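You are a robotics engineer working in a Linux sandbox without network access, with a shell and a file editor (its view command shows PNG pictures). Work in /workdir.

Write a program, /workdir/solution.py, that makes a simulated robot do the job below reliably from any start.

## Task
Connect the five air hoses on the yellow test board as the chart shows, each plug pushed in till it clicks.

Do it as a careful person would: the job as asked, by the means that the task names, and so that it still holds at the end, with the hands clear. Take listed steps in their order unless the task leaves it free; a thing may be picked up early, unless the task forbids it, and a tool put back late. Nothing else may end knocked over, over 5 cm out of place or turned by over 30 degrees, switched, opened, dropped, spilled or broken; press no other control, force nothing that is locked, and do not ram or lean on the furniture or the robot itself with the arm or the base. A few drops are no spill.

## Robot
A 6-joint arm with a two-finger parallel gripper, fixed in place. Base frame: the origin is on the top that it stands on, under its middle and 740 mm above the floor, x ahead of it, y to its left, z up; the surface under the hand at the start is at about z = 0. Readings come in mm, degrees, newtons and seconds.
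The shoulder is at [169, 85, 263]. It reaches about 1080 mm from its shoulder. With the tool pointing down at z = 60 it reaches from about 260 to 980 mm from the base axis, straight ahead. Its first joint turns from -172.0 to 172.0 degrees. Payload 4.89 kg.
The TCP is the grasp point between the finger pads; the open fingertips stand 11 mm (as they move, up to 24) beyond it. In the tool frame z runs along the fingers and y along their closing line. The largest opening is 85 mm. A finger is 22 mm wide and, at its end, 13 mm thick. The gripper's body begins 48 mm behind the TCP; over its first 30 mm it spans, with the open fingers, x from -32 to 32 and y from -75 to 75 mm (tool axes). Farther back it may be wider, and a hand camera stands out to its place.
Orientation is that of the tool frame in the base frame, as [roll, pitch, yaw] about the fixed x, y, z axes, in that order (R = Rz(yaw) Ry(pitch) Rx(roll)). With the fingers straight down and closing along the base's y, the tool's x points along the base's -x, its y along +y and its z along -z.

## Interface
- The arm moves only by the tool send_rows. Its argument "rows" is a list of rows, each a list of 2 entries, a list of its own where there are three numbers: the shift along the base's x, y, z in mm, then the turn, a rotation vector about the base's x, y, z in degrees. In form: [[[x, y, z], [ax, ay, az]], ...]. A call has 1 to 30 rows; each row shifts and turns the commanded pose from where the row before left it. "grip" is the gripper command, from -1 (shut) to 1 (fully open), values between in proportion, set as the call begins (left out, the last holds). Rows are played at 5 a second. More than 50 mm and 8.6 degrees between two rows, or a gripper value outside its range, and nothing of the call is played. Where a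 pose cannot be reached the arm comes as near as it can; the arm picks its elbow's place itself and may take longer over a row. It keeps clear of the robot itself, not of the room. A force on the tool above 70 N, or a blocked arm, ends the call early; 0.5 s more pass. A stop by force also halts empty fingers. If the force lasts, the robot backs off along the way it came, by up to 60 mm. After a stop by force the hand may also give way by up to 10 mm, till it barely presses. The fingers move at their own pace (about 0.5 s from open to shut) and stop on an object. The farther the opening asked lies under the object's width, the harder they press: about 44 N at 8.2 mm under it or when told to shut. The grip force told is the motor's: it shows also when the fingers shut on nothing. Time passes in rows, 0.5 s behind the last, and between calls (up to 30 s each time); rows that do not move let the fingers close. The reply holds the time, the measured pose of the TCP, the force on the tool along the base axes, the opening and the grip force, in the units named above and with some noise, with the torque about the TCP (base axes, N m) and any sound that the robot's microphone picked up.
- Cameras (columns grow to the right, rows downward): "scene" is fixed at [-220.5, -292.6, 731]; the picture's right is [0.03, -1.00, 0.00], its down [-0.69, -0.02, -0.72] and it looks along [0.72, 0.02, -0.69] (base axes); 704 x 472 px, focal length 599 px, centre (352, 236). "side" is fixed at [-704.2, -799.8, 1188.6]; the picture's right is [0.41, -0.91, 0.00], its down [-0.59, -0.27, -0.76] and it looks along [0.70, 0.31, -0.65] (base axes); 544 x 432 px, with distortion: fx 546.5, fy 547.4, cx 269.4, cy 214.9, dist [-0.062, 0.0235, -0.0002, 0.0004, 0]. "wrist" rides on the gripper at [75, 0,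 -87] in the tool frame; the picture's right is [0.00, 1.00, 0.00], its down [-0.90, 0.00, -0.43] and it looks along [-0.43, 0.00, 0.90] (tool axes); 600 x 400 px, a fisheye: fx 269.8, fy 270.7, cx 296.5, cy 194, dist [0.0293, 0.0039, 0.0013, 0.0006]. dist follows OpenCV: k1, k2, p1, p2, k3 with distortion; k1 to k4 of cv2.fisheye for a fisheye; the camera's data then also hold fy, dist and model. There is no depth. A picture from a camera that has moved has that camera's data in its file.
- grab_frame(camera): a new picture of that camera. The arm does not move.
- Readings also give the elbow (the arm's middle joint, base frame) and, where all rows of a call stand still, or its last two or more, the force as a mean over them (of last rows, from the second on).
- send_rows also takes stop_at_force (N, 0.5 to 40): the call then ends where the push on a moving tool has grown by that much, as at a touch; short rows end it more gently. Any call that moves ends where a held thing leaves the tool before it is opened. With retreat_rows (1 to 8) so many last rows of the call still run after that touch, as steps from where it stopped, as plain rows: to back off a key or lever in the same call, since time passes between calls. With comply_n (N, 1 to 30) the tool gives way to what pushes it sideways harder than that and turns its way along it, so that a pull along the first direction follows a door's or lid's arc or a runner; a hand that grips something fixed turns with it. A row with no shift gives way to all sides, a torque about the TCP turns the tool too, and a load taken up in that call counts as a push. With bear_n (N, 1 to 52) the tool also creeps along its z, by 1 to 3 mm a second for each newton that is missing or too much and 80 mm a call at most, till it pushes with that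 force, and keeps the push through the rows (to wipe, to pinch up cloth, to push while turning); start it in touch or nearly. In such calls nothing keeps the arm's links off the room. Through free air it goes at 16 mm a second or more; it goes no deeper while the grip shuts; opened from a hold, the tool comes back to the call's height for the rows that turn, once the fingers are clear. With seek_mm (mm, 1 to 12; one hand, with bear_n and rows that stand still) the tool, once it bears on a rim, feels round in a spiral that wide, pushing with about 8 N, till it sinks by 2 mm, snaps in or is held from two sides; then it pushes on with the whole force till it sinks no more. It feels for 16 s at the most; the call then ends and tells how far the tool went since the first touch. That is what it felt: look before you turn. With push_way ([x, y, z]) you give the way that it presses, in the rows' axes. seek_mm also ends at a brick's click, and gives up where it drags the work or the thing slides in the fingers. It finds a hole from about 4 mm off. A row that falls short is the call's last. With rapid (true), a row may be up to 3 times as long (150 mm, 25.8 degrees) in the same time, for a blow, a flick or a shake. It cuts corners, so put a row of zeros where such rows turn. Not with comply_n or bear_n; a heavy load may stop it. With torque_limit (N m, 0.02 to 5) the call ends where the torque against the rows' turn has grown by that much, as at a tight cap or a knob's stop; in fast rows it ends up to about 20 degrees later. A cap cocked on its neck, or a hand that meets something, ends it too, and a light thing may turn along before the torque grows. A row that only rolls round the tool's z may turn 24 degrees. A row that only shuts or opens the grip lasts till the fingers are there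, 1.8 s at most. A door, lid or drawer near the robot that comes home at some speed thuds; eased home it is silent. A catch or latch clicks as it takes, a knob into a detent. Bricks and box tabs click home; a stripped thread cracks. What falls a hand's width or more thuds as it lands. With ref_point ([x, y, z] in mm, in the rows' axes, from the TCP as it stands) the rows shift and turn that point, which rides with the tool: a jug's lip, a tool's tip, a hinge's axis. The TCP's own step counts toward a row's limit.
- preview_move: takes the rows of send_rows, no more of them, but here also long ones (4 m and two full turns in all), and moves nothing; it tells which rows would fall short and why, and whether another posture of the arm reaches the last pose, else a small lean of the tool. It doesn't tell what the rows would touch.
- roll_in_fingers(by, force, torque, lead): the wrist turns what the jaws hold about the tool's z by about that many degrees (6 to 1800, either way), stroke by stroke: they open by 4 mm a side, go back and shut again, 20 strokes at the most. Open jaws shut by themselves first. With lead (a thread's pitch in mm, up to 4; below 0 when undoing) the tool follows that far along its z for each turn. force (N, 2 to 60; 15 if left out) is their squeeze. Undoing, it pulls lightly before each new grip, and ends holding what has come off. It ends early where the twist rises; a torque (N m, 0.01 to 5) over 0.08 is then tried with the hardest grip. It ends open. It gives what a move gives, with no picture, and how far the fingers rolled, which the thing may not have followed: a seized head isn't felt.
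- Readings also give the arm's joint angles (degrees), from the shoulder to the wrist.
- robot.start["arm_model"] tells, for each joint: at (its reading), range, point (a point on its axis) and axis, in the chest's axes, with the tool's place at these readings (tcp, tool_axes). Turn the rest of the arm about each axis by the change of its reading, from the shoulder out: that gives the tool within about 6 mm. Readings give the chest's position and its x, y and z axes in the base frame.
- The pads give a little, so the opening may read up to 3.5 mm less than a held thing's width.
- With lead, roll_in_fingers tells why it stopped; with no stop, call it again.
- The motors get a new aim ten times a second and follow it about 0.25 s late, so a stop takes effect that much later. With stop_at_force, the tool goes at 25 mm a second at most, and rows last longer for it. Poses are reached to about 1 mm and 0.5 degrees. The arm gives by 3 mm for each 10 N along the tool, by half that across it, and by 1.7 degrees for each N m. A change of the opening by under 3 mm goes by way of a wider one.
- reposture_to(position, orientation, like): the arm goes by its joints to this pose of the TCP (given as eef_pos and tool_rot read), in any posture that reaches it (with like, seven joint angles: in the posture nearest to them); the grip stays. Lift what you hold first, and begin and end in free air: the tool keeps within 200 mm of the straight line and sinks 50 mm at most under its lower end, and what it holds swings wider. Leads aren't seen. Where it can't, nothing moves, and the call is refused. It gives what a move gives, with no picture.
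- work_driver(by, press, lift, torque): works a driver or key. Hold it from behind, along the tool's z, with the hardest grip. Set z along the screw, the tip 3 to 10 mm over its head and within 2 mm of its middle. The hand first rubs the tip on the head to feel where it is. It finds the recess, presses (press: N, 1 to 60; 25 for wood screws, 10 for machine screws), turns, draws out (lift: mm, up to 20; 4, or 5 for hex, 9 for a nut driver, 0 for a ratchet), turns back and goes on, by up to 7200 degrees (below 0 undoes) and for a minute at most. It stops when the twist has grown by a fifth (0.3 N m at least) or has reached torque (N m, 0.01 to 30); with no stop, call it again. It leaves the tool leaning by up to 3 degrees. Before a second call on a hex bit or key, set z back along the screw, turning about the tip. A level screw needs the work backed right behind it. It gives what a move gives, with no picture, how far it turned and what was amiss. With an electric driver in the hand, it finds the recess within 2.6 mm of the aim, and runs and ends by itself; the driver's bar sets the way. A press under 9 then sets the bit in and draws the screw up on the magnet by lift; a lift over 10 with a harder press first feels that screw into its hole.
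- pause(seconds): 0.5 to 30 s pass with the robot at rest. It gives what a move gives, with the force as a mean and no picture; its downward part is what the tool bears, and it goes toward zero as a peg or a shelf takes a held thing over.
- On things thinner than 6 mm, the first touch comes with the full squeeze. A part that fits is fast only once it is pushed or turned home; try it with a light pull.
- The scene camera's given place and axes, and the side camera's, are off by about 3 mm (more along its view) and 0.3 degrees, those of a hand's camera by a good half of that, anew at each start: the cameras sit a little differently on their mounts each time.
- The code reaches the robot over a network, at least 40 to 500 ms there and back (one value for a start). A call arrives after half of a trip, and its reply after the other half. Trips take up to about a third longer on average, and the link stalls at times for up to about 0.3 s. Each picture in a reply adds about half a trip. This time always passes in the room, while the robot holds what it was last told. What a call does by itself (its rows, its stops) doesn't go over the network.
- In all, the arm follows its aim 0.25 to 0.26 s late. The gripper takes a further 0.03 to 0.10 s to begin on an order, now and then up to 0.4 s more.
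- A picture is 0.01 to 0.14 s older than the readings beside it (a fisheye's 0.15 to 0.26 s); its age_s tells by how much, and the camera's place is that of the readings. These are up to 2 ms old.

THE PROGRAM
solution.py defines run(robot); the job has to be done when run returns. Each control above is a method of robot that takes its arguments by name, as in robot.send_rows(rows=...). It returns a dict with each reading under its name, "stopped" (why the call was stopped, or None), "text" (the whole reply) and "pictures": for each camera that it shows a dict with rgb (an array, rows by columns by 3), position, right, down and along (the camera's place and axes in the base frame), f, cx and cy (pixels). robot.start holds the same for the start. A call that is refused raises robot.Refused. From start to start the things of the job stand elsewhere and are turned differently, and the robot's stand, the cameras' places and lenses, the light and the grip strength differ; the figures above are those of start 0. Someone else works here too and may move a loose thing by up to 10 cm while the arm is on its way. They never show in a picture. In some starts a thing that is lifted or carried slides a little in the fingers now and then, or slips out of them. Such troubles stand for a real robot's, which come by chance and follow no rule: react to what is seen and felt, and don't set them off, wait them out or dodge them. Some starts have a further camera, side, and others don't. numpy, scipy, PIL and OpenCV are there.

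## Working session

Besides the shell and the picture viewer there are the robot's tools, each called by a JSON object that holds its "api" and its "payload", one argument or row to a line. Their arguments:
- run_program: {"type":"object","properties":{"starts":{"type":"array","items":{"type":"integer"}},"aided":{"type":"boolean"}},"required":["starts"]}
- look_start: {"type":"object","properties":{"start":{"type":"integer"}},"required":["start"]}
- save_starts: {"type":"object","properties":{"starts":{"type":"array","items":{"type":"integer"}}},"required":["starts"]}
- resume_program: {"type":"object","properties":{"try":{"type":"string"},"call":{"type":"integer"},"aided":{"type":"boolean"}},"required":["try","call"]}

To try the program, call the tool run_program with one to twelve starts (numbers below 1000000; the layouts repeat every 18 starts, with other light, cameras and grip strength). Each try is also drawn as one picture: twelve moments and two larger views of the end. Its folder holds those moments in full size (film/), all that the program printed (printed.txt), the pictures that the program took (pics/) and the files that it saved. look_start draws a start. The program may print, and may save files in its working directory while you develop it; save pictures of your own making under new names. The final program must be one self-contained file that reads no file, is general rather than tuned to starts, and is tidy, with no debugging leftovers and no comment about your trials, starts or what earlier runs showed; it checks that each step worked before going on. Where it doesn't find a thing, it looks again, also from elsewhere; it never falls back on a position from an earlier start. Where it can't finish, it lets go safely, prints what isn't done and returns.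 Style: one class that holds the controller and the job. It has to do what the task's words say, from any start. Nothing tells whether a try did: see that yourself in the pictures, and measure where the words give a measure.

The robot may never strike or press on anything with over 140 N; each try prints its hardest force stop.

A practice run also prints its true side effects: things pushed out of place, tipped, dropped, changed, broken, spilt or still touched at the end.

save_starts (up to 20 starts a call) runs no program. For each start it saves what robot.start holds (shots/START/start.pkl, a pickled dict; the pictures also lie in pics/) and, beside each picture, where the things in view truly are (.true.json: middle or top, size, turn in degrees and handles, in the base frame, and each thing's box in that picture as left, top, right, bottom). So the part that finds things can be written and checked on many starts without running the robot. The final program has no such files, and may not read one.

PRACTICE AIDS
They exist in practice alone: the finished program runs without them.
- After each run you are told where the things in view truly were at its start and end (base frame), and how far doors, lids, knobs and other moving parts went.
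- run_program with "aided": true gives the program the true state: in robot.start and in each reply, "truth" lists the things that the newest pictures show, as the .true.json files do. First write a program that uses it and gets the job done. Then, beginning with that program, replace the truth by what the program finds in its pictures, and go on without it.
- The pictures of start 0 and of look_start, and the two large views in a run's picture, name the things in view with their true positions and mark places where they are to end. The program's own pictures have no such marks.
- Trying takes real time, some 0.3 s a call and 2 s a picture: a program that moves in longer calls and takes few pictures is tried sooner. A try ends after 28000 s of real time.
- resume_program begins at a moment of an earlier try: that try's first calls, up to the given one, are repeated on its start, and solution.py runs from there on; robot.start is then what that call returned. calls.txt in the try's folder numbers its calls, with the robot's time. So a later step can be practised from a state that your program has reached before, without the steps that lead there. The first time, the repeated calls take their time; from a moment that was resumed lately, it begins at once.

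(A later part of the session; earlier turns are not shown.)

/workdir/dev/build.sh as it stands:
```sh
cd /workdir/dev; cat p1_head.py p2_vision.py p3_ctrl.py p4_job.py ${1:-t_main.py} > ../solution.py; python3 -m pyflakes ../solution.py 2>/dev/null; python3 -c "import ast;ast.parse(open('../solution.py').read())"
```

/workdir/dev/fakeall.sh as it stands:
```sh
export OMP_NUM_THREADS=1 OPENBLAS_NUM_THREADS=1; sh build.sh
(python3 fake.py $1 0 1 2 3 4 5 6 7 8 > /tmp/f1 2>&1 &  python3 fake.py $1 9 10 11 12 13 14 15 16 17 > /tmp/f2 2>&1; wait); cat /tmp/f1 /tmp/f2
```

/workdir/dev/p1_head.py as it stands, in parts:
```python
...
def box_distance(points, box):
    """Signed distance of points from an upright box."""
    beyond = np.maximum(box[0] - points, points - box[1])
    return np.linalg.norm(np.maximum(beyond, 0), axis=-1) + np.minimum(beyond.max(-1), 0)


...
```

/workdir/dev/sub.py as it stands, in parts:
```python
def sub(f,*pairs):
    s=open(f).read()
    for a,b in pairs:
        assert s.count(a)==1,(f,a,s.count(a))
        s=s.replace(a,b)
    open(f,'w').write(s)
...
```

```bash
cd /workdir/dev; cat fake.py; cat p2_vision.py
```

```text
"""kinematic stand-in: python3 fake.py seed layouts..."""
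import sys,json,time,os
from viz import *
import solution as S
LAY={}
def truth(n):
    T={}
    for cam in ('side','scene','wrist'):
        f=f'../shots/{n}/pics/000_{cam}.true.json'
        if os.path.exists(f):
            t=json.load(open(f)); t=t if isinstance(t,list) else t.get('things',t)
            for x in t: T[(x['name'],tuple(x['centre']))]=x
    return list(T.values())
def frame(n):
    f=f'/tmp/frame{n}.pkl'
    if not os.path.exists(f):
        st=pickle.load(open(f'../shots/{n}/start.pkl','rb'))
        V=[make_view(p) for k,p in st['pictures'].items() if k!='wrist']
        sc,mid,yaw=find_yellow_board(V,[])
        yaw=90.0 if abs(yaw-90)<30 else 0.0
        best=max((match_board(v,mid,yaw) for v in V),key=lambda b:b[0])
        o=best[1] if abs(wrap(best[2]-yaw))<5 else mid-turn(UP,yaw)@(0,28,0)
        pickle.dump((o,yaw),open(f,'wb'))
    return pickle.load(open(f,'rb'))
class Fake(HoseJob):
    def __init__(s,n,seed,verbose):
        st=pickle.load(open(f'../shots/{n}/start.pkl','rb')); s.rng=np.random.default_rng(seed*100+n); s.verbose=verbose
        super().__init__(SimpleNamespace(start=st,Refused=KeyError)); s.reading=dict(st); s.truth=None; s.n=n
        s.origin,yaw=frame(n); s.axes=turn(UP,yaw); s.board_found=True; s.table_edge=-275.; s.opening=26.; s.worst=99; s.loglines=[]
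        s.P={}
        for c in PLAN:
            q=[(np.array(x['centre'])-s.origin)@s.axes for x in truth(n) if x['name']==c+' hose plug']
            q=[p for p in q if p[2]>0 and p[1]<-50] if seed==0 else []
            if len(q)<2:
                m=np.array([s.rng.uniform(-80,100),s.rng.uniform(-220,-120),7]); h=heading(s.rng.uniform(-12,12)); q=[m+190*h,m-190*h]
            s.P[c]=[s.mk(c,np.r_[q[i][:2],7],azimuth_of(q[i]-q[1-i])+s.rng.normal()*12,0) for i in (0,1)]
        S.find_plugs=lambda views,c:list(s.P[c]); S.fit_plug=lambda views,c,centre,a=None:min(s.P[c],key=lambda p:np.linalg.norm(p.centre-centre))
        S.find_hose=s.fh; S.find_crossings=lambda v,l:[SimpleNamespace(upper=a,lower=b,place=l[a][30]) for a,b in combinations(l,2) if s.rng.random()<.2]; S.touched_volume=lambda v,c,ce,p:np.zeros(len(p)); S.FORCE=float(os.environ.get('FORCE',0)); S.presence=lambda v,c,p:np.zeros(p.shape[:-1])
    def fh(s,v,c,e):
        P=s.P[c]
        if len(P)<2: return [],None
        P[0].far_end=P[1].centre; P[1].far_end=P[0].centre
        L=np.linspace(P[0].centre+TAIL*P[0].axis,P[1].centre+TAIL*P[1].axis,69); L[:,2]=3.2
        return list(P),L
    def mk(s,c,p,az,dip): return SimpleNamespace(bare=False,colour=c,centre=p,angles=np.array([az,dip,0.]),axis=heading(az,dip),sound=True)
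    def send(s,rows,**o):
        r=s.reading; p=np.array(r['eef_pos'],float); R=Rotation.from_euler('xyz',r['tool_rot'],degrees=True); PP=[];RR=[]
        for a,b in rows:
            assert np.linalg.norm(a)<=50 and np.linalg.norm(b)<=8.6,(a,b)
            p=p+a; R=Rotation.from_rotvec(b,degrees=True)*R; PP.append((p-s.origin)@s.axes); RR.append(s.axes.T@R.as_matrix())
        room=s.clearances(np.array(PP),np.array(RR),s.opening)
        J=np.vstack([np.delete(r['joint angles'],2),room.joints])
        if room.spare.min()<0 or room.body.min()<2 or np.abs(np.diff(J,axis=0)).max()>25: s.note('MISHAP','BAD',room.spare.min(),room.body.min(),np.abs(np.diff(J,axis=0)).max())
        if room.brush.max()>45: s.note('brush',room.brush.max())
        s.worst=min(s.worst,room.body.min())
        r.update(eef_pos=p,tool_rot=R.as_euler('xyz',degrees=True),time_s=r['time_s']+.2*len(rows)+.7); r['joint angles']=np.insert(room.joints[-1],2,0)
        if 'grip' in o: r['opening']=14. if o['grip']<-.99 else (o['grip']+1)*42.5
        if 'stop_at_force' in o and s.hold and 3<o['stop_at_force']<5: s.heard+=' snap'
    def locate_board(s):
        p,r=s.pose; s.move([(np.r_[p[:2],340],r)]); s.calibrated=True
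    def look(s): return SimpleNamespace(free=None,position=s.pose[0]+s.pose[1]@(75,0,-87))
    def film(s): pass
    def keep(s,*a,**k): pass
    def tell(s,p): pass
    def check_hold(s,a): pass
    def follow(s,poses,*a,**o):
        if o.get('stop_at_force')==2.0:
            p,r=poses[0]; HoseJob.follow(s,[(p+14.1*unit(s.pose[0]-p),r)],*a,**o); return 'touch'
        return HoseJob.follow(s,poses,*a,**o)
    def hangs_over_edge(s,c): return False
    def inspect(s):
        S.sample=lambda *a:1; S.collar_rise=lambda *a:((1.5 if not s.pressed and os.environ.get('PRESS') else 0),1); r=HoseJob.inspect(s); S.sample=sample; return r
    def sweep(s,c,place,costs):
        HoseJob.sweep(s,c,place,costs); b=s.landings[c]+s.rng.normal()*4
        s.P[c]=[s.mk(c,SOCKETS[s.sockets_of(c)[0]]*(1,1,0)+s.rng.uniform(250,295)*heading(b)+17*UP,b+s.rng.normal()*12,s.rng.uniform(34,45))]
    def expect_free_end(s,c,sock,b):
        super().expect_free_end(c,sock,b)
        if sock not in s.seated or s.hold:
            b=np.clip(b+s.rng.normal()*12,190,352); s.P[c]=[s.mk(c,SOCKETS[sock]*(1,1,0)+s.rng.uniform(250,295)*heading(b)+17*UP,b+s.rng.normal()*15-(6 if b>270 else -6),s.rng.uniform(34,45))]
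    def release(s):
        if s.hold and s.held_plug()[0][2]<30:
            c,a=s.held_plug(); col=s.hold.colour; c[2]=7
            s.P[col]=[s.mk(col,c,azimuth_of(a),0),s.mk(col,c-377*unit(a*(1,1,0)),azimuth_of(-a),0)]
        super().release()
    def find_free_end(s,c,sock):
        b=s.landings[c]
        s.look_at(landing_spot(sock,b),[back*heading(b)+h*UP for h in (320,370) for back in (0,-60,-120)],b+np.array([0,20,-20,45,-45,90,-90]))
        return s.P[c][0].centre,[]
    def note(s,*t):
        line=f"{s.n}[{s.reading['time_s']:.0f}] "+" ".join(str(np.round(np.asarray(x,float),1).tolist() if isinstance(x,(np.ndarray,float,np.floating)) else x) for x in t)
        s.loglines.append(line)
        if t[0]=='landing': s.lc=getattr(s,'lc',[])+[f'{t[2][-3:]}:{t[1]:.0f}']
        if t[0]=='SEATED': line+=' '+' '.join(s.lc)
        if s.verbose or t[0] in ('MISHAP','MISHAP0','SEATED','steer fails at','brush'): print(line[:200])
if __name__=='__main__':
    seed=int(sys.argv[1]); L=[int(a) for a in sys.argv[2:]]
    for n in L:
        t=time.time(); j=Fake(n,seed,len(L)==1); j.work()


def pixel_rays(view, pixels):
    """Unit sight lines through pixels of the fisheye."""
    xy = (np.asarray(pixels, float) - view.centre) / view.focal
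    radius = np.maximum(np.linalg.norm(xy, axis=-1, keepdims=True), 1e-9)
    angle, k = radius, view.dist
    for _ in range(4):
        s = angle * angle
        angle = radius / (1 + s * (k[0] + s * (k[1] + s * (k[2] + s * k[3]))))
    return np.concatenate([xy / radius * np.sin(angle), np.cos(angle)], -1) @ view.axes


def board_pixels(view):
    """1 where the view shows the board, whose yellow is that of the yellow hose."""
    if "board" not in view.colours:
        rays = pixel_rays(view, np.indices(view.free.shape)[::-1].transpose(1, 2, 0))
        places = view.position + rays * ((view.position[2] - 5) / np.maximum(-rays[..., 2:], 1e-3))
        view.colours["board"] = (box_distance(places, BOARD_PARTS[0]) < 3).astype(np.float32)
    return view.colours["board"]


def small_holes(mask, area):
    """1 in the holes of a mask that have fewer pixels than this."""
    _, labels, stats, _ = cv2.connectedComponentsWithStats((~mask).astype(np.uint8), connectivity=4)
    return (stats[labels, cv2.CC_STAT_AREA] < area) & ~mask


def colour_map(view, colour):
    """For each pixel, from 0 to 1, how clearly it has a hose's colour.

    Glare turns all warm colours pale yellow, so off the board it is given to the one that borders on it.
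    """
    if colour not in view.colours:
        maps = {name: hue_map(view, hues, 0.17, 0.35) for name, hues in HUES.items()}
        red, green, blue = cv2.split(view.rgb)
        glare = ramp(red, 0.93, 0.98) * ramp(green, 0.8, 0.9)
        votes = {name: sum(cv2.GaussianBlur(maps[name] * (1 - glare), (0, 0), blur) for blur in (1.5, 5))
                 for name in ("red", "orange", "yellow")}
        most = np.maximum.reduce(list(votes.values()))
        for name, vote in votes.items():
            tint = ramp(red - blue, 0.06, 0.16) * (vote == most)
            maps[name] += glare * (1 - board_pixels(view)) * ramp(most, 0.003, 0.01) * (tint - maps[name])
        for name, shown in maps.items():
            shown[small_holes(shown > 0.9, 600) & (view.rgb.max(2) > 0.96)] = 1
        view.colours.update(maps)
    return view.colours[colour]


def telling_pixels(view, colour):
    """1 where a hose of this colour would stand out if it were there."""
    return view.free * (1 - board_pixels(view)) if colour == "yellow" else view.free


def presence(views, colour, points):
    """For each point, from 0 to 1, how surely a hose of this colour is there: all views must agree."""
    least, seen = np.ones(points.shape[:-1]), np.zeros(points.shape[:-1], bool)
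    for view in views:
        telling = sample(view, telling_pixels(view, colour), points) > 0.9
        least = np.where(telling, np.minimum(least, sample(view, colour_map(view, colour), points)), least)
        seen |= telling
    return least * seen


def touched_volume(views, colour, centre, points):
    """For each set of points near a place: how many lie in, or just over, a hose of this colour."""
    step, low = 2.0, np.r_[centre[:2] - 44, max(centre[2] - 20, 3)]
    shape = np.array([45, 45, 20])
    taken = presence(views, colour, low + step * np.indices(shape).transpose(1, 2, 3, 0)) > 0.5
    cells = np.clip(np.round((points - 2 * UP - low) / step).astype(int), 0, shape - 1)
    return taken[cells[..., 0], cells[..., 1], cells[..., 2]].sum(-1)


def find_table_edge(views):
    """The y at which the table's colour ends in front of the board."""
    grid = level_grid((-200, 200), (-420, -120), 0, 3)
    colours = median_filter(np.concatenate([sample(view, view.rgb, grid) for view in views], 1), (11, 1, 1))
    seen = np.concatenate([sample(view, view.free, grid) > 0.99 for view in views], 1)
    jumps = np.minimum(np.linalg.norm(colours[2:] - colours[:-2], axis=-1), 0.25) * seen[2:] * seen[:-2]
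    return float(grid[1 + jumps.sum(1).argmax(), 0, 1])


def body_rays(view, colour):
    """Sight lines to the patches of a colour that are as thick and as short as a plug's body."""
    mask = colour_map(view, colour) * telling_pixels(view, colour) > 0.5
    depth = cv2.distanceTransform((mask | small_holes(mask, 120)).astype(np.uint8), cv2.DIST_L2, cv2.DIST_MASK_PRECISE)
    peaks = np.argwhere((depth == cv2.dilate(depth, np.ones((7, 7)))) & (depth > 1.9))
    scales = (view.position[2] - 15) / np.maximum(-pixel_rays(view, peaks[:, ::-1])[:, 2], 0.05) / view.focal[0]
    margin, middles = 60, set()
    padded = np.pad(depth, margin)
    for (row, column), scale in zip(peaks, scales):
        patch = padded[row:row + 2 * margin + 1, column:column + 2 * margin + 1]
        if 5.0 < depth[row, column] * scale < 13:
            labels = cv2.connectedComponents((patch > 0.75 * depth[row, column]).astype(np.uint8))[1]
            core = labels == labels[margin, margin]
            pixels = np.argwhere(core)[:, ::-1] + (column - margin, row - margin)
            if patch[core].max() == depth[row, column] and np.ptp(pixels, axis=0).max() * scale < 22:
                middles.add(tuple(pixels.mean(0)))
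    return [pixel_rays(view, middle) for middle in sorted(middles)]


def body_shift(view, colour, centre, axis):
    """How far a plug lies along its axis from where it is thought to be, and how well it shows (up to 1)."""
    step = 0.25
    sight = sight_line(view, centre)
    across = unit(np.cross(sight, axis))
    face = centre + BODY_HALF[1] * np.cross(across, axis)
    points = face + np.arange(-29, 29.1, step)[:, None, None] * axis + np.array([-1.5, 0, 1.5])[:, None] * across
    profile = 2 * sample(view, colour_map(view, colour), points).mean(1) - 1
    pattern = np.where(np.abs(np.arange(-16, 16.1, step)) < BODY_HALF[0] + 0.4, 1.0, -1.0)
    scores = np.correlate(profile, pattern) / len(pattern)
    shifts = np.arange(-13, 13.1, step)
    return shifts[scores > scores.max() - 0.02].mean() + 1.5 * np.tan(np.arcsin(sight @ axis)), scores.max()


def collar_rise(view, colour, mouth):
    """How far the plug in a socket stands above its seat, by its bare collar, and how well that shows (up to 1)."""
    step = 0.2
    front = unit((view.position - mouth) * (1, 1, 0))
    heights, sides = np.arange(-13, 23.1, step)[:, None, None], np.arange(-5, 5.1, step)[:, None]
    points = mouth + 4 * front + (COLLAR + heights) * UP + sides * np.cross(UP, front)
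    image = 2 * sample(view, colour_map(view, colour), points) - 1
    pattern = np.outer(np.where(np.abs(np.arange(-9, 9.1, step)) < 4, -1, 1), np.ones(15)).astype(np.float32)
    scores = cv2.matchTemplate(image, pattern, cv2.TM_CCORR) / pattern.size
    rows = np.nonzero(scores > scores.max() - 0.06)[0]
    return step * rows.mean() - 4, scores.max()


def plug_axes(azimuth, dip, roll):
    """A plug's axes as columns: toward its tip, then across its flats."""
    return Rotation.from_euler("ZYX", [azimuth, dip, roll], degrees=True).as_matrix()


def ray_gap(rays, offset, axes, half):
    """How far sight lines pass outside a box whose middle lies at this offset from the eye."""
    normals = unit(np.cross((rays @ axes)[:, None], np.eye(3)))
    return (np.abs(normals @ (offset @ axes)) - np.abs(normals) @ half).max(1)


def plug_gaps(view, rays, v):
    """For a plug's middle and angles: how far sight lines pass its body, its stub of hose and its metal parts."""
    axes = plug_axes(*v[3:6])

    def rod(start, end, radius):
        offset = v[:3] + axes[:, 0] * (start + end) / 2 - view.position
        return ray_gap(rays, offset, axes, np.array([(end - start) / 2 - radius, 0, 0])) - radius

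    return (ray_gap(rays, v[:3] - view.position, axes, BODY_HALF - 2) - 2, rod(TAIL - 22, TAIL, HOSE_RADIUS),
            rod(TAIL, TIP, 4.0))


def plug_pixels(view, colour, v):
    """The pixels round a plug that tell of its outline: their sight lines, their colour and their size."""
    scale = np.linalg.norm(v[:3] - view.position) / view.focal[0]
    reach = np.arange(-int(36 / scale), int(36 / scale) + 1, max(1, int(0.7 / scale)))
    pixels = np.round(project(view, v[:3])).astype(int) + np.stack(np.meshgrid(reach, reach), -1).reshape(-1, 2)
    pixels = pixels[((pixels >= 0) & (pixels < view.free.shape[::-1])).all(1)]
    at = (pixels[:, 1], pixels[:, 0])
    rays = pixel_rays(view, pixels)
    body, stub, metal = plug_gaps(view, rays, v)
    hidden = sum(colour_map(view, other)[at] for other in HUES if other not in (colour, "yellow")) > 0.3
    from_middle = np.linalg.norm(np.cross(rays, v[:3] - view.position), axis=1)
    stub_end = np.linalg.norm(np.cross(sight_line(view, v[:3]), plug_axes(*v[3:6])[:, 0])) * (12 - TAIL)
    useful = (body < 5) | ((np.minimum(stub, metal) < 4) & (from_middle < stub_end))
    useful &= (telling_pixels(view, colour)[at] > 0.5) & ~hidden & ~((metal < 0.5) & (body < 1))
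    return rays[useful], colour_map(view, colour)[at][useful], scale


def aim_plug(views, colour, centre):
    """The azimuth and dip in which a plug points, from where its hose shows."""
    angles = np.array(list(product(range(0, 360, 5), range(-24, 85, 6))), float)
    points = centre + heading(*angles.T)[:, None] * np.array([-23, -27, -31, -35, -15, 17])[:, None]
    weights = np.array([1, 1, 1, 0.5, -0.7, -0.7])
    score = sum(sample(view, cv2.blur(colour_map(view, colour), (3, 3)), points) @ weights for view in views)
    return angles[score.argmax()]


def fit_plug(views, colour, centre, angles=None):
    """Lay a plug's outline over its colour in several views."""
    views = [view for view in views if sample(view, view.free, centre) > 0.5]
    if len(views) < 2:
        return None
    v = np.r_[centre, np.r_[aim_plug(views, colour, centre), 0] if angles is None else angles, 0]
    for _ in range(3):
        patches = [plug_pixels(view, colour, v) for view in views]

        def misfits(change):
            w = v + change
            gaps = [np.minimum(*plug_gaps(view, rays, w)[:2]) - w[6] for view, (rays, _, _) in zip(views, patches)]
            return [(1 - np.tanh(gap / (0.3 + 0.6 * scale))) / 2 - seen
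                    for gap, (_, seen, scale) in zip(gaps, patches)]

        def residuals(change):
            return np.concatenate(misfits(change) + [(v + change)[5:] / (25, 0.5), change[:5] / 30])

        change = least_squares(residuals, np.zeros(7), x_scale=[1, 1, 1, 5, 5, 10, 0.5], max_nfev=8, ftol=1e-3).x
        errors = [np.sqrt(np.mean(error ** 2)) if len(error) > 20 else 1.0 for error in misfits(change)]
        v = v + change
    axis = heading(*v[3:5])
    behind = v[:3] + axis * np.arange(TAIL - 16, TAIL - 3, 2.0)[:, None]
    stub = np.mean([sample(view, colour_map(view, colour), behind) for view in views])
    sound = max(errors) < 0.3 and abs(v[6]) < 2 and stub > 0.4
    return SimpleNamespace(colour=colour, centre=v[:3], angles=v[3:6], axis=axis, misfit=max(errors), sound=sound,
                           bare=False, errors=errors, grow=v[6], stub=stub)


def find_plugs(views, colour):
    """The loose plugs of a colour that show in at least two views."""
    sightings = [(view, ray) for view in views for ray in body_rays(view, colour)]
    places = []
    for (first, a), (second, b) in combinations(sightings, 2):
        if first is second or a @ b > 0.99:
            continue
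        s, t = np.linalg.lstsq(np.stack([a, -b], 1), second.position - first.position, rcond=None)[0]
        near, far = first.position + s * a, second.position + t * b
        place = (near + far) / 2
        fixed = (any(np.hypot(*(place - mouth)[:2]) < 10 for mouth in SOCKETS.values())
                 or box_distance(place, BOARD_PARTS.transpose(1, 0, 2)).min() < 2)
        if np.linalg.norm(near - far) < 5 and 1 < place[2] < 75 and place[1] < 105 and not fixed:
            places.append((a @ b, place))
    plugs, tried = [], []
    for _, place in sorted(places, key=lambda entry: entry[0]):
        if all(np.linalg.norm(place - other) > 10 for other in tried):
            tried.append(place)
            plug = fit_plug(views, colour, place)
            if plug and plug.sound and all(np.linalg.norm(plug.centre - other.centre) > 10 for other in plugs):
                plugs.append(plug)
    return plugs


def trace_hose(views, plug, edge):
    """Points 5 mm apart along the hose of a plug: of many ways, the one that keeps best to its colour."""
    ridges = [cv2.GaussianBlur(cv2.morphologyEx(colour_map(view, plug.colour), cv2.MORPH_TOPHAT, np.ones((13, 13))),
                               (0, 0), 1.2) for view in views]
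    bends = spread((0, 4, -4, 9, -9, 16, -16), (0, 7, -7, 16, -16)).T
    paths, angles, scores = (plug.centre + TAIL * plug.axis)[None, None], (plug.angles[:2] * (1, -1))[None], np.zeros(1)
    for _ in range(int(HOSE_LENGTH / 5)):
        parents = np.repeat(np.arange(len(paths)), len(bends))
        angles = (angles[:, None] + bends).reshape(-1, 2)
        points = paths[parents, -1] + 5 * heading(angles[:, 0] + 180, angles[:, 1])
        sunk = (points[:, 2] < HOSE_RADIUS) & (points[:, 1] > edge)
        points[sunk, 2], angles[sunk, 1] = HOSE_RADIUS, 0
        seen = np.array([sample(view, view.free, points) for view in views])
        shown = np.array([sample(view, ridge, points) for view, ridge in zip(views, ridges)])
        scores = scores[parents] + ((shown * seen).sum(0) / (seen.sum(0) + 0.5)) ** 2
        scores -= np.tile((bends ** 2).sum(1) / 1500, len(paths))
        scores -= np.abs(points[:, 2]) / 600 + (angles[:, 1] / 100) ** 2
        order = np.argsort(-scores)
        cells = np.round(np.c_[points / (2, 2, 4), angles / (8, 20)])[order]
        kept = order[np.sort(np.unique(cells, axis=0, return_index=True)[1])[:250]]
        paths = np.concatenate([paths[parents[kept]], points[kept, None]], 1)
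        angles, scores = angles[kept], scores[kept]
    return paths[0], scores[0] / paths.shape[1]


def find_hose(views, colour, edge):
    """The plugs of a loose hose that show, each told where the other end lies, and the line of that hose."""
    traces = [(*trace_hose(views, plug, edge), plug) for plug in find_plugs(views, colour)]
    traces = sorted((trace for trace in traces if trace[1] > 0.08), key=lambda trace: -trace[1])[:2]
    plugs = [plug for _, _, plug in traces]
    for (line, _, plug), other in zip(traces, plugs[::-1]):
        plug.far_end = line[-1] if other is plug else other.centre
    return plugs, traces[0][0] if traces else None


def bare_stretches(colour, line):
    """Places near either end at which a hose itself may be pinched, told like plugs."""
    return [SimpleNamespace(colour=colour, centre=way[i] - 3 * UP, angles=(azimuth_of(axis), dip_of(axis)), bare=True,
                            far_end=way[-1])
            for way in (line, line[::-1]) for i in (5, 10, 15, 20) for axis in [way[i - 2] - way[i + 2]]]


def drag_harm(line, place, far_end, edge):
    """How ill it is to draw a hose out from under this line, which slides along that hose toward its far end."""
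    i = np.linalg.norm(line - place, axis=1).argmin()
    side = unit(np.cross(line[min(i + 4, len(line) - 1)] - line[max(i - 4, 0)], UP))
    shift = ((far_end - place) @ side) * side
    over_edge = np.clip(edge + 35 - line[:, 1].min() - shift[1], 0, max(-2 * shift[1], 0))
    onto_board = np.clip(line[:, 1].max() + shift[1] - BOARD_PARTS[0, 0, 1], 0, max(shift[1], 0))
    return 3 + np.linalg.norm(shift) / 5 + over_edge + onto_board / 2


def weakest_show(views, colour, stretch):
    """How well a hose shows, up to 1, at the spot of a stretch where it is most hidden."""
    side = unit(np.cross(stretch[-1] - stretch[0], UP))
    line = np.concatenate([np.linspace(start, end, 5) for start, end in zip(stretch, stretch[1:])])
    points = line[:, None] + np.arange(-1.5, 1.6, 0.5)[:, None] * side
    shows = [sample(view, colour_map(view, colour), points).max(1).min() for view in views
             if sample(view, view.free, line).min() > 0.9]
    return np.mean(shows) if shows else 0.0


def find_crossings(views, lines):
    """The places where one hose lies on another."""
    crossings = []
    for (first, a), (second, b) in combinations(lines.items(), 2):
        gaps = cdist(a[:, :2], b[:, :2])
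        count, labels = cv2.connectedComponents((gaps < 6).astype(np.uint8))
        for label in range(1, count):
            i, j = np.nonzero(labels == label)
            stretches = a[max(i.min() - 1, 0):i.max() + 2], b[max(j.min() - 1, 0):j.max() + 2]
            lead = weakest_show(views, first, stretches[0]) - weakest_show(views, second, stretches[1])
            if gaps[i, j].min() < 3.8:
                upper, lower = (first, second) if lead + (a[i, 2].mean() - b[j, 2].mean()) / 15 > 0 else (second, first)
                crossings.append(SimpleNamespace(upper=upper, lower=lower, place=a[i].mean(0), votes=(round(abs(float(lead)), 1), round(float((a[i, 2].mean() - b[j, 2].mean()) * np.sign(lead))))))
    return crossings
```

```bash
cd /workdir/dev; cat p3_ctrl.py
```

```text
class HoseJob:
    """Drives the arm and does the job."""

    def __init__(self, robot):
        self.robot = robot
        self.reading = robot.start
        self.origin, self.axes = np.zeros(3), np.eye(3)
        self.mount = np.zeros(6)
        self.balance = 1.0
        self.board_found = self.calibrated = False
        self.table_edge = None
        self.opening = float(robot.start["opening"])
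        self.heard = ""
        self.hold = None
        self.seated = {}
        self.bows = {}
        self.lines = {}
        self.landings = dict.fromkeys(PLAN, 270.0)
        self.refused = []
        self.shifted = []
        self.planned = {}
        self.botched = []
        self.pressed = []
        self.setbacks = 0
        self.tries = dict.fromkeys(PLAN, 0)
        self.unseen = dict.fromkeys(PLAN, 0)
        self.doubt = False
        self.read_arm(robot.start)

    # The arm's geometry

    def read_arm(self, start):
        model = start["arm_model"]
        point, axis = np.array(model["point"], float), np.array(model["axis"], float)
        point += start["chest position"]
        tcp = np.array(model["tcp"], float) + start["chest position"]

        def flat_length(v):
            return np.linalg.norm(v - (v @ axis[1]) * axis[1])

        self.arm = SimpleNamespace(
            pivot=point[0], side=(point[5] - point[0]) @ axis[1], upper=flat_length(point[3] - point[1]),
            fore=flat_length(point[4] - point[3]), wrist=abs((tcp - point[5]) @ axis[5]),
            tool=abs((tcp - point[5]) @ axis[6]), ranges=np.delete(np.array(model["range"], float), 2, 0))

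    def wrist_axes(self, positions, fingers):
        """For TCP places and finger directions in the base frame: the wrist's place and the arm's axes there."""
        wrist = positions - self.arm.tool * fingers
        out = wrist - self.arm.pivot
        radius = np.maximum(np.hypot(out[:, 0], out[:, 1]), self.arm.side + 1)
        swing = azimuth_of(out) - np.degrees(np.arcsin(self.arm.side / radius))
        left = heading(swing + 90)
        return wrist, swing, left, unit(np.cross(left, fingers))

    def posture(self, positions, rotations):
        """Joint angles (elbow up), how many degrees the nearest is from its end, and balls round the arm."""
        arm = self.arm
        positions, rotations = positions @ self.axes.T + self.origin, self.axes @ rotations
        x, z = rotations[:, :, 0], rotations[:, :, 2]
        wrist, swing, left, back = self.wrist_axes(positions, z)
        ahead = heading(swing)
        knuckle = wrist + arm.wrist * back
        out, high = ((knuckle - arm.pivot) * ahead).sum(1), knuckle[:, 2] - arm.pivot[2]
        bend = np.arccos(np.clip((out ** 2 + high ** 2 - arm.upper ** 2 - arm.fore ** 2)
                                 / (2 * arm.upper * arm.fore), -1, 1))
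        lean = np.arctan2(out, high) - np.arctan2(arm.fore * np.sin(bend), arm.upper + arm.fore * np.cos(bend))
        pitch = np.arctan2(back[:, 2], -(back * ahead).sum(1))
        joints = np.degrees(np.stack([
            np.radians(wrap(swing)), lean, bend, lean + bend - pitch, np.arccos(np.clip((z * left).sum(1), -1, 1)),
            np.arctan2((x * np.cross(z, back)).sum(1), (x * back).sum(1))], 1))
        spare = np.minimum(joints - arm.ranges[:, 0], arm.ranges[:, 1] - joints)
        spare[:, 1] = np.minimum(spare[:, 1], joints[:, 1] + 58)
        spare[:, 2] = np.minimum(joints[:, 2] - 14, 159.3 - joints[:, 2])
        spare[:, 4] = np.minimum(spare[:, 4], np.minimum(joints[:, 4], 180 - joints[:, 4]) - 18)
        elbow = arm.pivot + arm.upper * (np.sin(lean)[:, None] * ahead + np.cos(lean)[:, None] * UP)
        inner = knuckle - (arm.side - 7) * left
        balls = [knuckle + 40 * back, knuckle, (knuckle + wrist) / 2, (knuckle + inner) / 2, inner,
                 0.8 * inner + 0.2 * elbow, 0.6 * inner + 0.4 * elbow, 0.3 * inner + 0.7 * elbow]
        balls += [elbow + side * left for side in (7, 70, 120, 155)]
        upper = [arm.pivot + 138 * left + part * (elbow - arm.pivot) for part in (0, 0.25, 0.5, 0.75)]
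        return (joints, spare.min(1), (np.stack(balls, 1) - self.origin) @ self.axes,
                (np.stack(upper, 1) - self.origin) @ self.axes)

    # Clearance

    @contextmanager
    def ignoring(self, colour, socket=None):
        """Leave the bow of a hose, and the plug in a socket, out of the clearances for a while."""
        bows, seated = self.bows, self.seated
        self.bows = {other: bow for other, bow in bows.items() if other != colour}
        self.seated = {other: hose for other, hose in seated.items() if other != socket}
        try:
            yield
        finally:
            self.bows, self.seated = bows, seated

    def room_distance(self, points):
        """Distance of points from all that is fixed: table, board, seated plugs, chart, walls, the robot's foot."""
        base = points @ self.axes.T + self.origin
        column = np.hypot(base[..., 0] - self.arm.pivot[0], base[..., 1] - self.arm.pivot[1]) - 72
        distance = np.minimum(box_distance(base, ROBOT_PLATE), np.maximum(column, base[..., 2] - 340))
        mast = np.linalg.norm(base[..., :2] - ROBOT_MAST, axis=-1) - MAST_RADIUS
        distance = np.minimum(distance, np.minimum(mast, points[..., 2]))
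        if not self.board_found:
            return distance
        x, y, z = points[..., 0], points[..., 1], points[..., 2]
        chart = np.maximum((108 + 0.3 * z - y) * 0.95, z - 270)
        distance = np.minimum(distance, np.minimum(chart, np.minimum(390 - y, 590 - x)))
        low = z < 170
        near, nearest = points[low], distance[low]
        for part in BOARD_PARTS:
            nearest = np.minimum(nearest, box_distance(near, part))
        for name, mouth in SOCKETS.items():
            top = mouth[2] + (SEATED - TAIL if name in self.seated else 0)
            off = np.hypot(near[:, 0] - mouth[0], near[:, 1] - mouth[1]) - 8.5
            nearest = np.minimum(nearest, np.maximum(off, near[:, 2] - top))
        distance[low] = nearest
        return distance

    def clearances(self, positions, rotations, opening=PICK_OPENING, slack=0.0):
        """For many poses: joints, spare joint travel, room at the fingertips and the rest, depth into hose bows."""
        joints, spare, arm_balls, upper_arm = self.posture(positions, rotations)
        fingers = positions[:, None] + finger_points(opening) @ rotations.transpose(0, 2, 1)
        hand = positions[:, None] + HAND_BALLS[:, :3] @ rotations.transpose(0, 2, 1)
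        balls = np.concatenate([hand, arm_balls], 1)
        radii = np.concatenate([HAND_BALLS[:, 3], [48.0] * 8, [62.0] * 4])
        body = (self.room_distance(balls) - radii).min(1)
        own = np.linalg.norm(hand[:, :, None] - upper_arm[:, None], axis=-1) - HAND_BALLS[:, 3, None] - 66
        brush = np.zeros(len(positions))
        for colour, bow in self.bows.items():
            curtain, stray = hose_curtain(bow)
            margin = slack + stray + (10 if len(self.seated_ends(colour)) == 2 else 18)
            gap = cdist(balls.reshape(-1, 3), curtain).reshape(len(balls), -1, len(curtain)) - radii[:, None]
            tips = cdist(fingers[:, ::7].reshape(-1, 3), curtain).reshape(len(balls), -1, len(curtain))
            brush += (np.clip(margin - np.minimum(gap.min(1), tips.min(1)), 0, 50) ** 2).sum(1) / 120
        return SimpleNamespace(joints=joints, spare=spare, tips=self.room_distance(fingers).min(1),
                               body=np.minimum(body, own.min((1, 2))), brush=brush)

    def pose_costs(self, positions, rotations, tips=15.0, body=12.0, opening=PICK_OPENING, slack=0.0):
        """A cost for each pose, infinite where the arm can't or mustn't go, and the joint angles."""
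        room = self.clearances(np.asarray(positions), np.asarray(rotations), opening, slack)
        cost = room.brush + 0.5 * np.maximum(12 - room.spare, 0) + 0.3 * np.maximum(25 - room.body, 0)
        return np.where((room.spare > 3) & (room.tips >= tips) & (room.body >= body), cost, np.inf), room.joints

    # Moving

    @property
    def pose(self):
        rotation = Rotation.from_euler("xyz", self.reading["tool_rot"], degrees=True).as_matrix()
        return (np.array(self.reading["eef_pos"], float) - self.origin) @ self.axes, self.axes.T @ rotation

    def send(self, rows, **options):
        self.reading = self.robot.send_rows(rows=rows, **options)
        self.heard += " " + str(self.reading.get("heard") or "")
        return self.reading["stopped"]

    def rest(self, rows=1, **options):
        return self.send([[[0, 0, 0], [0, 0, 0]]] * rows, **options)

    def set_opening(self, opening):
        self.opening = opening
        self.rest(3, grip=opening / 42.5 - 1)

    def trace(self, poses, shift=30.0, swing=7.5):
        """Closely spaced poses along straight legs, rolling the wrist the way round that its range allows."""
        positions, rotations = [poses[0][0][None]], [poses[0][1][None]]
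        rolls = self.posture(np.array([p for p, _ in poses]), np.array([r for _, r in poses]))[0][:, 5]
        for (p0, r0), (p1, r1), roll0, roll1 in zip(poses, poses[1:], rolls, rolls[1:]):
            t = np.linspace(0, 1, 61)[:, None]
            places, z = p0 + t * (p1 - p0), unit(r0[:, 2] + t * (r1[:, 2] - r0[:, 2]))
            back = self.wrist_axes(places @ self.axes.T + self.origin, z @ self.axes.T)[3] @ self.axes
            roll = np.radians(roll0 + t * (roll1 - roll0))
            x = np.cos(roll) * back + np.sin(roll) * np.cross(z, back)
            frames = np.stack([x, np.cross(z, x), z], -1)
            turns = np.degrees(np.arccos(np.clip(((frames[1:] * frames[:-1]).sum((1, 2)) - 1) / 2, -1, 1)))
            effort = np.r_[0, np.cumsum(np.maximum(turns / swing, np.linalg.norm(p1 - p0) / 60 / shift) + 1e-9)]
            marks = np.interp(np.linspace(0, effort[-1], int(effort[-1]) + 2)[1:], effort, np.arange(61))
            low = np.minimum(marks.astype(int), 59)
            u, _, v = np.linalg.svd(frames[low] + (marks - low)[:, None, None] * (frames[low + 1] - frames[low]))
            positions.append(p0 + marks[:, None] / 60 * (p1 - p0))
            rotations.append(u @ v)
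        return np.concatenate(positions), np.concatenate(rotations)

    def path_cost(self, poses, margin):
        """Length plus brushing of a path; infinite if it comes closer to things than its own ends do."""
        positions, rotations = self.trace(poses, 20.0, 10.0)
        room = self.clearances(positions, rotations, self.opening, margin)
        for values, wanted in ((room.spare, 2.0), (room.tips, margin), (room.body, margin)):
            if values.min() < min(wanted, values[0], values[-1]) - 1:
                return np.inf
        return 0.3 * len(positions) + 0.5 * room.brush.sum()

    def follow(self, poses, shift=30.0, swing=7.5, settle=1, **options):
        """Go through these poses; gives the reason if the move was stopped."""
        positions, rotations = self.trace([self.pose] + list(poses), shift, swing)
        shifts = np.diff(positions, axis=0) @ self.axes.T
        turns = Rotation.from_matrix(rotations[1:] @ rotations[:-1].transpose(0, 2, 1)).as_rotvec(degrees=True)
        rows = [[s.tolist(), t.tolist()] for s, t in zip(shifts, turns @ self.axes.T)]
        rows += [[[0, 0, 0], [0, 0, 0]]] * settle
        for first in range(0, len(rows), 30):
            stopped = self.send(rows[first:first + 30], **options)
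            if stopped:
                return stopped
            if np.linalg.norm(self.pose[0] - positions[min(first + 30, len(shifts))]) > 12:
                return "the arm fell short"
        return None

    def move(self, poses, shift=30.0, swing=7.5, **options):
        stopped = self.follow(poses, shift, swing, **options)
        if stopped:
            raise RuntimeError(f"a move ended early ({stopped})")

    def ways(self, start, goal):
        """Ways between two poses, in groups: over the top, wide of the robot, and by the front of the board."""
        ways = [[goal]]
        for height, forward in product((150, 240, 310), (0, 140)):
            over = [(np.array([p[0], min(p[1], -forward) if forward else p[1], max(p[2], height)]), r)
                    for p, r in (start, goal)]
            ways += [[over[0], over[1], goal], [over[0], goal], [over[1], goal]]
        yield ways
        positions, rotations = self.trace([start, goal])
        middle = len(positions) // 2
        outward = unit((positions[middle] - (self.arm.pivot - self.origin) @ self.axes) * (1, 1, 0))
        yield [[(positions[middle] + out * outward + rise * UP, rotation), goal] for out in (90, 180, 270)
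               for rise in (0, 100) for rotation in (rotations[middle], start[1], goal[1])]
        yield [[(np.array([x, -150.0, height]), tool_axes(azimuth, 0)), goal]
               for x, height, azimuth in product((-60, 120), (220, 300), (110, 180, 250))]

    def route(self, start, goal, margin):
        """The cheapest way of the first group that has a clear one, or None."""
        for ways in self.ways(start, goal):
            costs = [self.path_cost([start] + way, margin) for way in ways]
            if min(costs) < np.inf:
                return ways[int(np.argmin(costs))]
        return None

    def travel(self, poses, costs=0.0):
        """Take the empty hand to the handiest of these poses."""
        if not len(poses):
            raise RuntimeError("no pose to go to")
        positions, rotations = np.array([p for p, _ in poses]), np.array([r for _, r in poses])
        total, joints = self.pose_costs(positions, rotations, slack=15.0)
        total = 2 * total + costs + np.abs(joints[:, 5] - self.reading["joint angles"][-1]) / 40
        for margin, index in product((15.0, 5.0), np.argsort(total)[:6]):
            way = total[index] < np.inf and self.route(self.pose, poses[index], margin)
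            if way:
                return self.move(way, 35.0, 8.0, settle=2)
        raise RuntimeError("no clear way for the arm")

    # Looking

    def placed(self, view):
        return placed_view(view, self.origin, self.axes, self.mount)

    def raw_look(self):
        reply = self.robot.grab_frame(camera="wrist")
        self.truth = reply.get("truth")
        self.heard += " " + str(reply.get("heard") or "")
        view = make_view(reply["pictures"]["wrist"], self.balance)
        view.raw = reply["pictures"]["wrist"]["rgb"]
        view.free = free_pixels(view, self.reading["opening"])
        return view

    def look(self):
        return self.placed(self.raw_look())

    @staticmethod
    def viewpoint(eye, target, azimuth):
        """The pose that puts the hand camera at the eye, with the target a little above the picture's middle."""
        sight = unit(np.asarray(target, float) - eye)
        y = unit(np.cross(sight, heading(azimuth)))
        z = turn(y, 14.0) @ sight
        rotation = np.stack([np.cross(y, z), y, z], -1)
        return eye - rotation @ (75.0, 0.0, -87.0), rotation

    def look_at(self, target, offsets, azimuths, costs=None):
        """Move the hand camera to one of these offsets from the target; earlier entries are preferred."""
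        costs = 4.0 * np.arange(len(offsets)) if costs is None else costs
        choices = list(product(enumerate(offsets), enumerate(azimuths)))
        target = np.asarray(target, float)
        self.travel([self.viewpoint(target + offset, target, azimuth) for (_, offset), (_, azimuth) in choices],
                    np.array([costs[i] + 2.0 * j for (i, _), (j, _) in choices]))

    def locate_board(self):
        """Find the board by its colour, then fix it, and the hand camera's mounting, by the sockets."""
        self.origin, self.axes, self.board_found, self.balance = np.zeros(3), np.eye(3), False, 1.0
        views = [make_view(picture) for name, picture in self.robot.start["pictures"].items() if name != "wrist"]
        position, rotation = self.pose
        self.opening = PICK_OPENING
        self.move([(np.r_[position[:2], max(position[2], 340.0)], rotation)], 25.0, grip=PICK_OPENING / 42.5 - 1)
        ruled_out = []
        for swing in (None, 0, 90, -90):
            if swing is not None:
                self.travel([(np.r_[position[:2], 400.0], tool_axes(azimuth_of(-position) + swing, 0))])
                views += [self.raw_look(), make_view(self.robot.grab_frame(camera="scene")["pictures"]["scene"])]
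            score, middle, yaw = find_yellow_board(views, ruled_out)
            if score < 0.15:
                continue
            inward = unit((self.arm.pivot - middle) * (1, 1, 0))
            self.look_at(middle + 50 * UP, [390 * UP + back * inward for back in (0, 70, 140, 220)],
                         (yaw - 90, yaw + 90))
            views.append(self.raw_look())
            score, origin, yaw = match_board(views[-1], middle, yaw)
            self.note("board", score, origin, yaw)
            if score > 0.35:
                self.origin, self.axes, self.board_found = origin, turn(UP, yaw), True
                table = sample(self.placed(views[-1]), views[-1].rgb, level_grid((-300, 300), (-200, -60), 0, 5))
                self.balance = 1 / np.median(table / (table.mean(-1, keepdims=True) + 1e-3), (0, 1))
                return self.calibrate()
            ruled_out.append(middle)
        raise RuntimeError("the yellow board was not found")

    def calibrate(self):
        views = []
        for target, offset, azimuths in (
                ((-190, 40, 52), (30, -40, 200), (270, 290, 250)), ((-10, 0, 52), (0, -120, 130), (270, 250, 290)),
                ((170, 40, 52), (-50, -40, 200), (250, 230, 210)), ((30, 0, 52), (-80, -20, 170), (180, 200, 160)),
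                ((-40, 0, 52), (0, -20, 200), (90, 110, 130))):
            try:
                self.look_at(target, [np.add(offset, (back, -20 * up, 40 * up))
                                      for up in (0, 1, 2) for back in (0, -60, 60)], azimuths)
                views.append(self.raw_look())
            except RuntimeError:
                continue
        origin, yaw, mount, misses = fit_sockets(views, self.origin, azimuth_of(self.axes[:, 0]))
        self.note("calibration", len(misses), np.median(misses), origin, yaw, mount)
        if (misses < 0.8).sum() < max(14, 0.75 * len(misses)):
            raise RuntimeError("too few of the board's sockets could be made out")
        self.origin, self.axes, self.mount, self.calibrated = origin, turn(UP, yaw), mount, True
```

```bash
cd /workdir/dev; sed -i 's/axis=heading(az,dip),sound=True)/axis=heading(az,dip),sound=True,misfit=0.1)/' fake.py; time timeout 570 sh fakeall.sh 0 2>&1 | tail -60
```

```text
real	9m30.006s
user	0m0.118s
sys	0m0.008s
```

```bash
cd /workdir/dev; cat /tmp/f1 /tmp/f2; ps aux | grep fake | head
```

```text
agent    11622  0.0  0.0   4320  2672 ?        S    04:13   0:00 grep fake
```

```bash
cd /workdir/dev; export OMP_NUM_THREADS=1 OPENBLAS_NUM_THREADS=1; time timeout 500 python3 -u -m cProfile -s cumtime fake.py 0 0 > /tmp/prof.txt 2>&1; grep -n "function calls" /tmp/prof.txt; grep -A32 "function calls" /tmp/prof.txt | cut -c1-150; grep -E "MISHAP|SEATED|untwist|twist" /tmp/prof.txt | head -20
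```

```text
123:         13729327 function calls (13709196 primitive calls) in 112.448 seconds
         13729327 function calls (13709196 primitive calls) in 112.448 seconds

   Ordered by: cumulative time

   ncalls  tottime  percall  cumtime  percall filename:lineno(function)
    529/1    0.007    0.000  112.453  112.453 {built-in method builtins.exec}
        1    0.000    0.000  112.453  112.453 fake.py:1(<module>)
        1    0.000    0.000  111.258  111.258 solution.py:1876(work)
       12    0.000    0.000  111.258    9.271 solution.py:1861(attempt)
       11    0.000    0.000  111.118   10.102 solution.py:1847(step)
     6216    5.686    0.001  102.656    0.017 solution.py:804(clearances)
     4719    0.274    0.000   98.046    0.021 solution.py:823(pose_costs)
        5    0.005    0.001   85.838   17.168 solution.py:1631(begin_hose)
    12432   17.304    0.001   74.270    0.006 solution.py:781(room_distance)
     1075    0.270    0.000   69.709    0.065 solution.py:1046(grasp_choices)
       25    0.020    0.001   69.464    2.779 solution.py:1384(waiting_costs)
       10    0.004    0.000   56.156    5.616 solution.py:1405(landing_choices)
   124320   13.806    0.000   55.252    0.000 solution.py:107(box_distance)
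   445338   44.931    0.000   44.931    0.000 {method 'reduce' of 'numpy.ufunc' objects}
        5    0.001    0.000   39.189    7.838 solution.py:1541(plug_first)
        5    0.000    0.000   38.564    7.713 solution.py:1374(first_sequel)
   131912    0.141    0.000   27.792    0.000 {method 'max' of 'numpy.ndarray' objects}
   131912    0.075    0.000   27.651    0.000 _methods.py:41(_amax)
        5    0.001    0.000   23.026    4.605 solution.py:1758(finish_hose)
      630    0.034    0.000   17.516    0.028 solution.py:1364(stances)
   194287    3.079    0.000   16.834    0.000 _linalg.py:2623(norm)
       25    0.036    0.001   13.509    0.540 solution.py:1422(plan_landings)
        5    0.001    0.000   13.500    2.700 solution.py:1398(resting_costs)
       10    0.541    0.054   10.600    1.060 solution.py:1216(steer)
       51    0.037    0.001    8.761    0.172 solution.py:960(look_at)
    27295    0.185    0.000    8.504    0.000 distance.py:2793(cdist)
       10    0.002    0.000    8.154    0.815 solution.py:1086(take)
       64    0.006    0.000    8.094    0.126 solution.py:921(travel)
0[110] twist yellow 157.3
0[232] untwist green 349.1 valve 1 275.0 230.0 cost 3.0
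0[257] untwist green 304.1 valve 1 275.0 230.0 cost 3.0
0[510] untwist red -278.9 LIFT UP 245.0 325.0 cost 10.5
0[529] twist red -198.9
0[655] SEATED 10 True setbacks 0 e 3:9 e 1:54 e 2:101 e 4:15 OWN:31
        3    0.000    0.000    0.727    0.242 solution.py:1740(untwist)
       23    0.000    0.000    0.001    0.000 solution.py:171(twist_of)
real	1m52.765s
user	1m51.317s
sys	0m0.762s
```

```bash
cd /workdir/dev; cat sub.py; python3 - <<'E'
from sub import *
sub('p1_head.py',('''    beyond = np.maximum(box[0] - points, points - box[1])
    return np.linalg.norm(np.maximum(beyond, 0), axis=-1) + np.minimum(beyond.max(-1), 0)
''','''    x, y, z = (np.maximum(box[0][..., i] - points[..., i], points[..., i] - box[1][..., i]) for i in range(3))
    outside = np.sqrt(np.maximum(x, 0) ** 2 + np.maximum(y, 0) ** 2 + np.maximum(z, 0) ** 2)
    return outside + np.minimum(np.maximum(np.maximum(x, y), z), 0)
'''))
E
sh build.sh; grep -n "box_distance(" p*.py; export OMP_NUM_THREADS=1 OPENBLAS_NUM_THREADS=1; time python3 -u fake.py 0 0 | tail -2
```

```text
def sub(f,*pairs):
    s=open(f).read()
    for a,b in pairs:
        assert s.count(a)==1,(f,a,s.count(a))
        s=s.replace(a,b)
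    open(f,'w').write(s)
def between(f,a,b,new):
    s=open(f).read(); i=s.index(a); j=s.index(b,i+1); open(f,'w').write(s[:i]+new+s[j:])
p1_head.py:107:def box_distance(points, box):
p1_head.py:321:    bare = box_distance(points - UP, BOARD_PARTS[0]) < 0
p2_vision.py:19:        view.colours["board"] = (box_distance(places, BOARD_PARTS[0]) < 3).astype(np.float32)
p2_vision.py:218:                 or box_distance(place, BOARD_PARTS.transpose(1, 0, 2)).min() < 2)
p3_ctrl.py:103:        distance = np.minimum(box_distance(base, ROBOT_PLATE), np.maximum(column, base[..., 2] - 340))
p3_ctrl.py:114:            nearest = np.minimum(nearest, box_distance(near, part))
0[652] inspect valve 5 [[0.0, 1.0], [0.0, 1.0], [0.0, 1.0], [0.0, 1.0]]
0[655] SEATED 10 True setbacks 0 e 3:9 e 1:54 e 2:101 e 4:15 OWN:31
real	0m56.913s
user	0m56.167s
sys	0m0.559s
```

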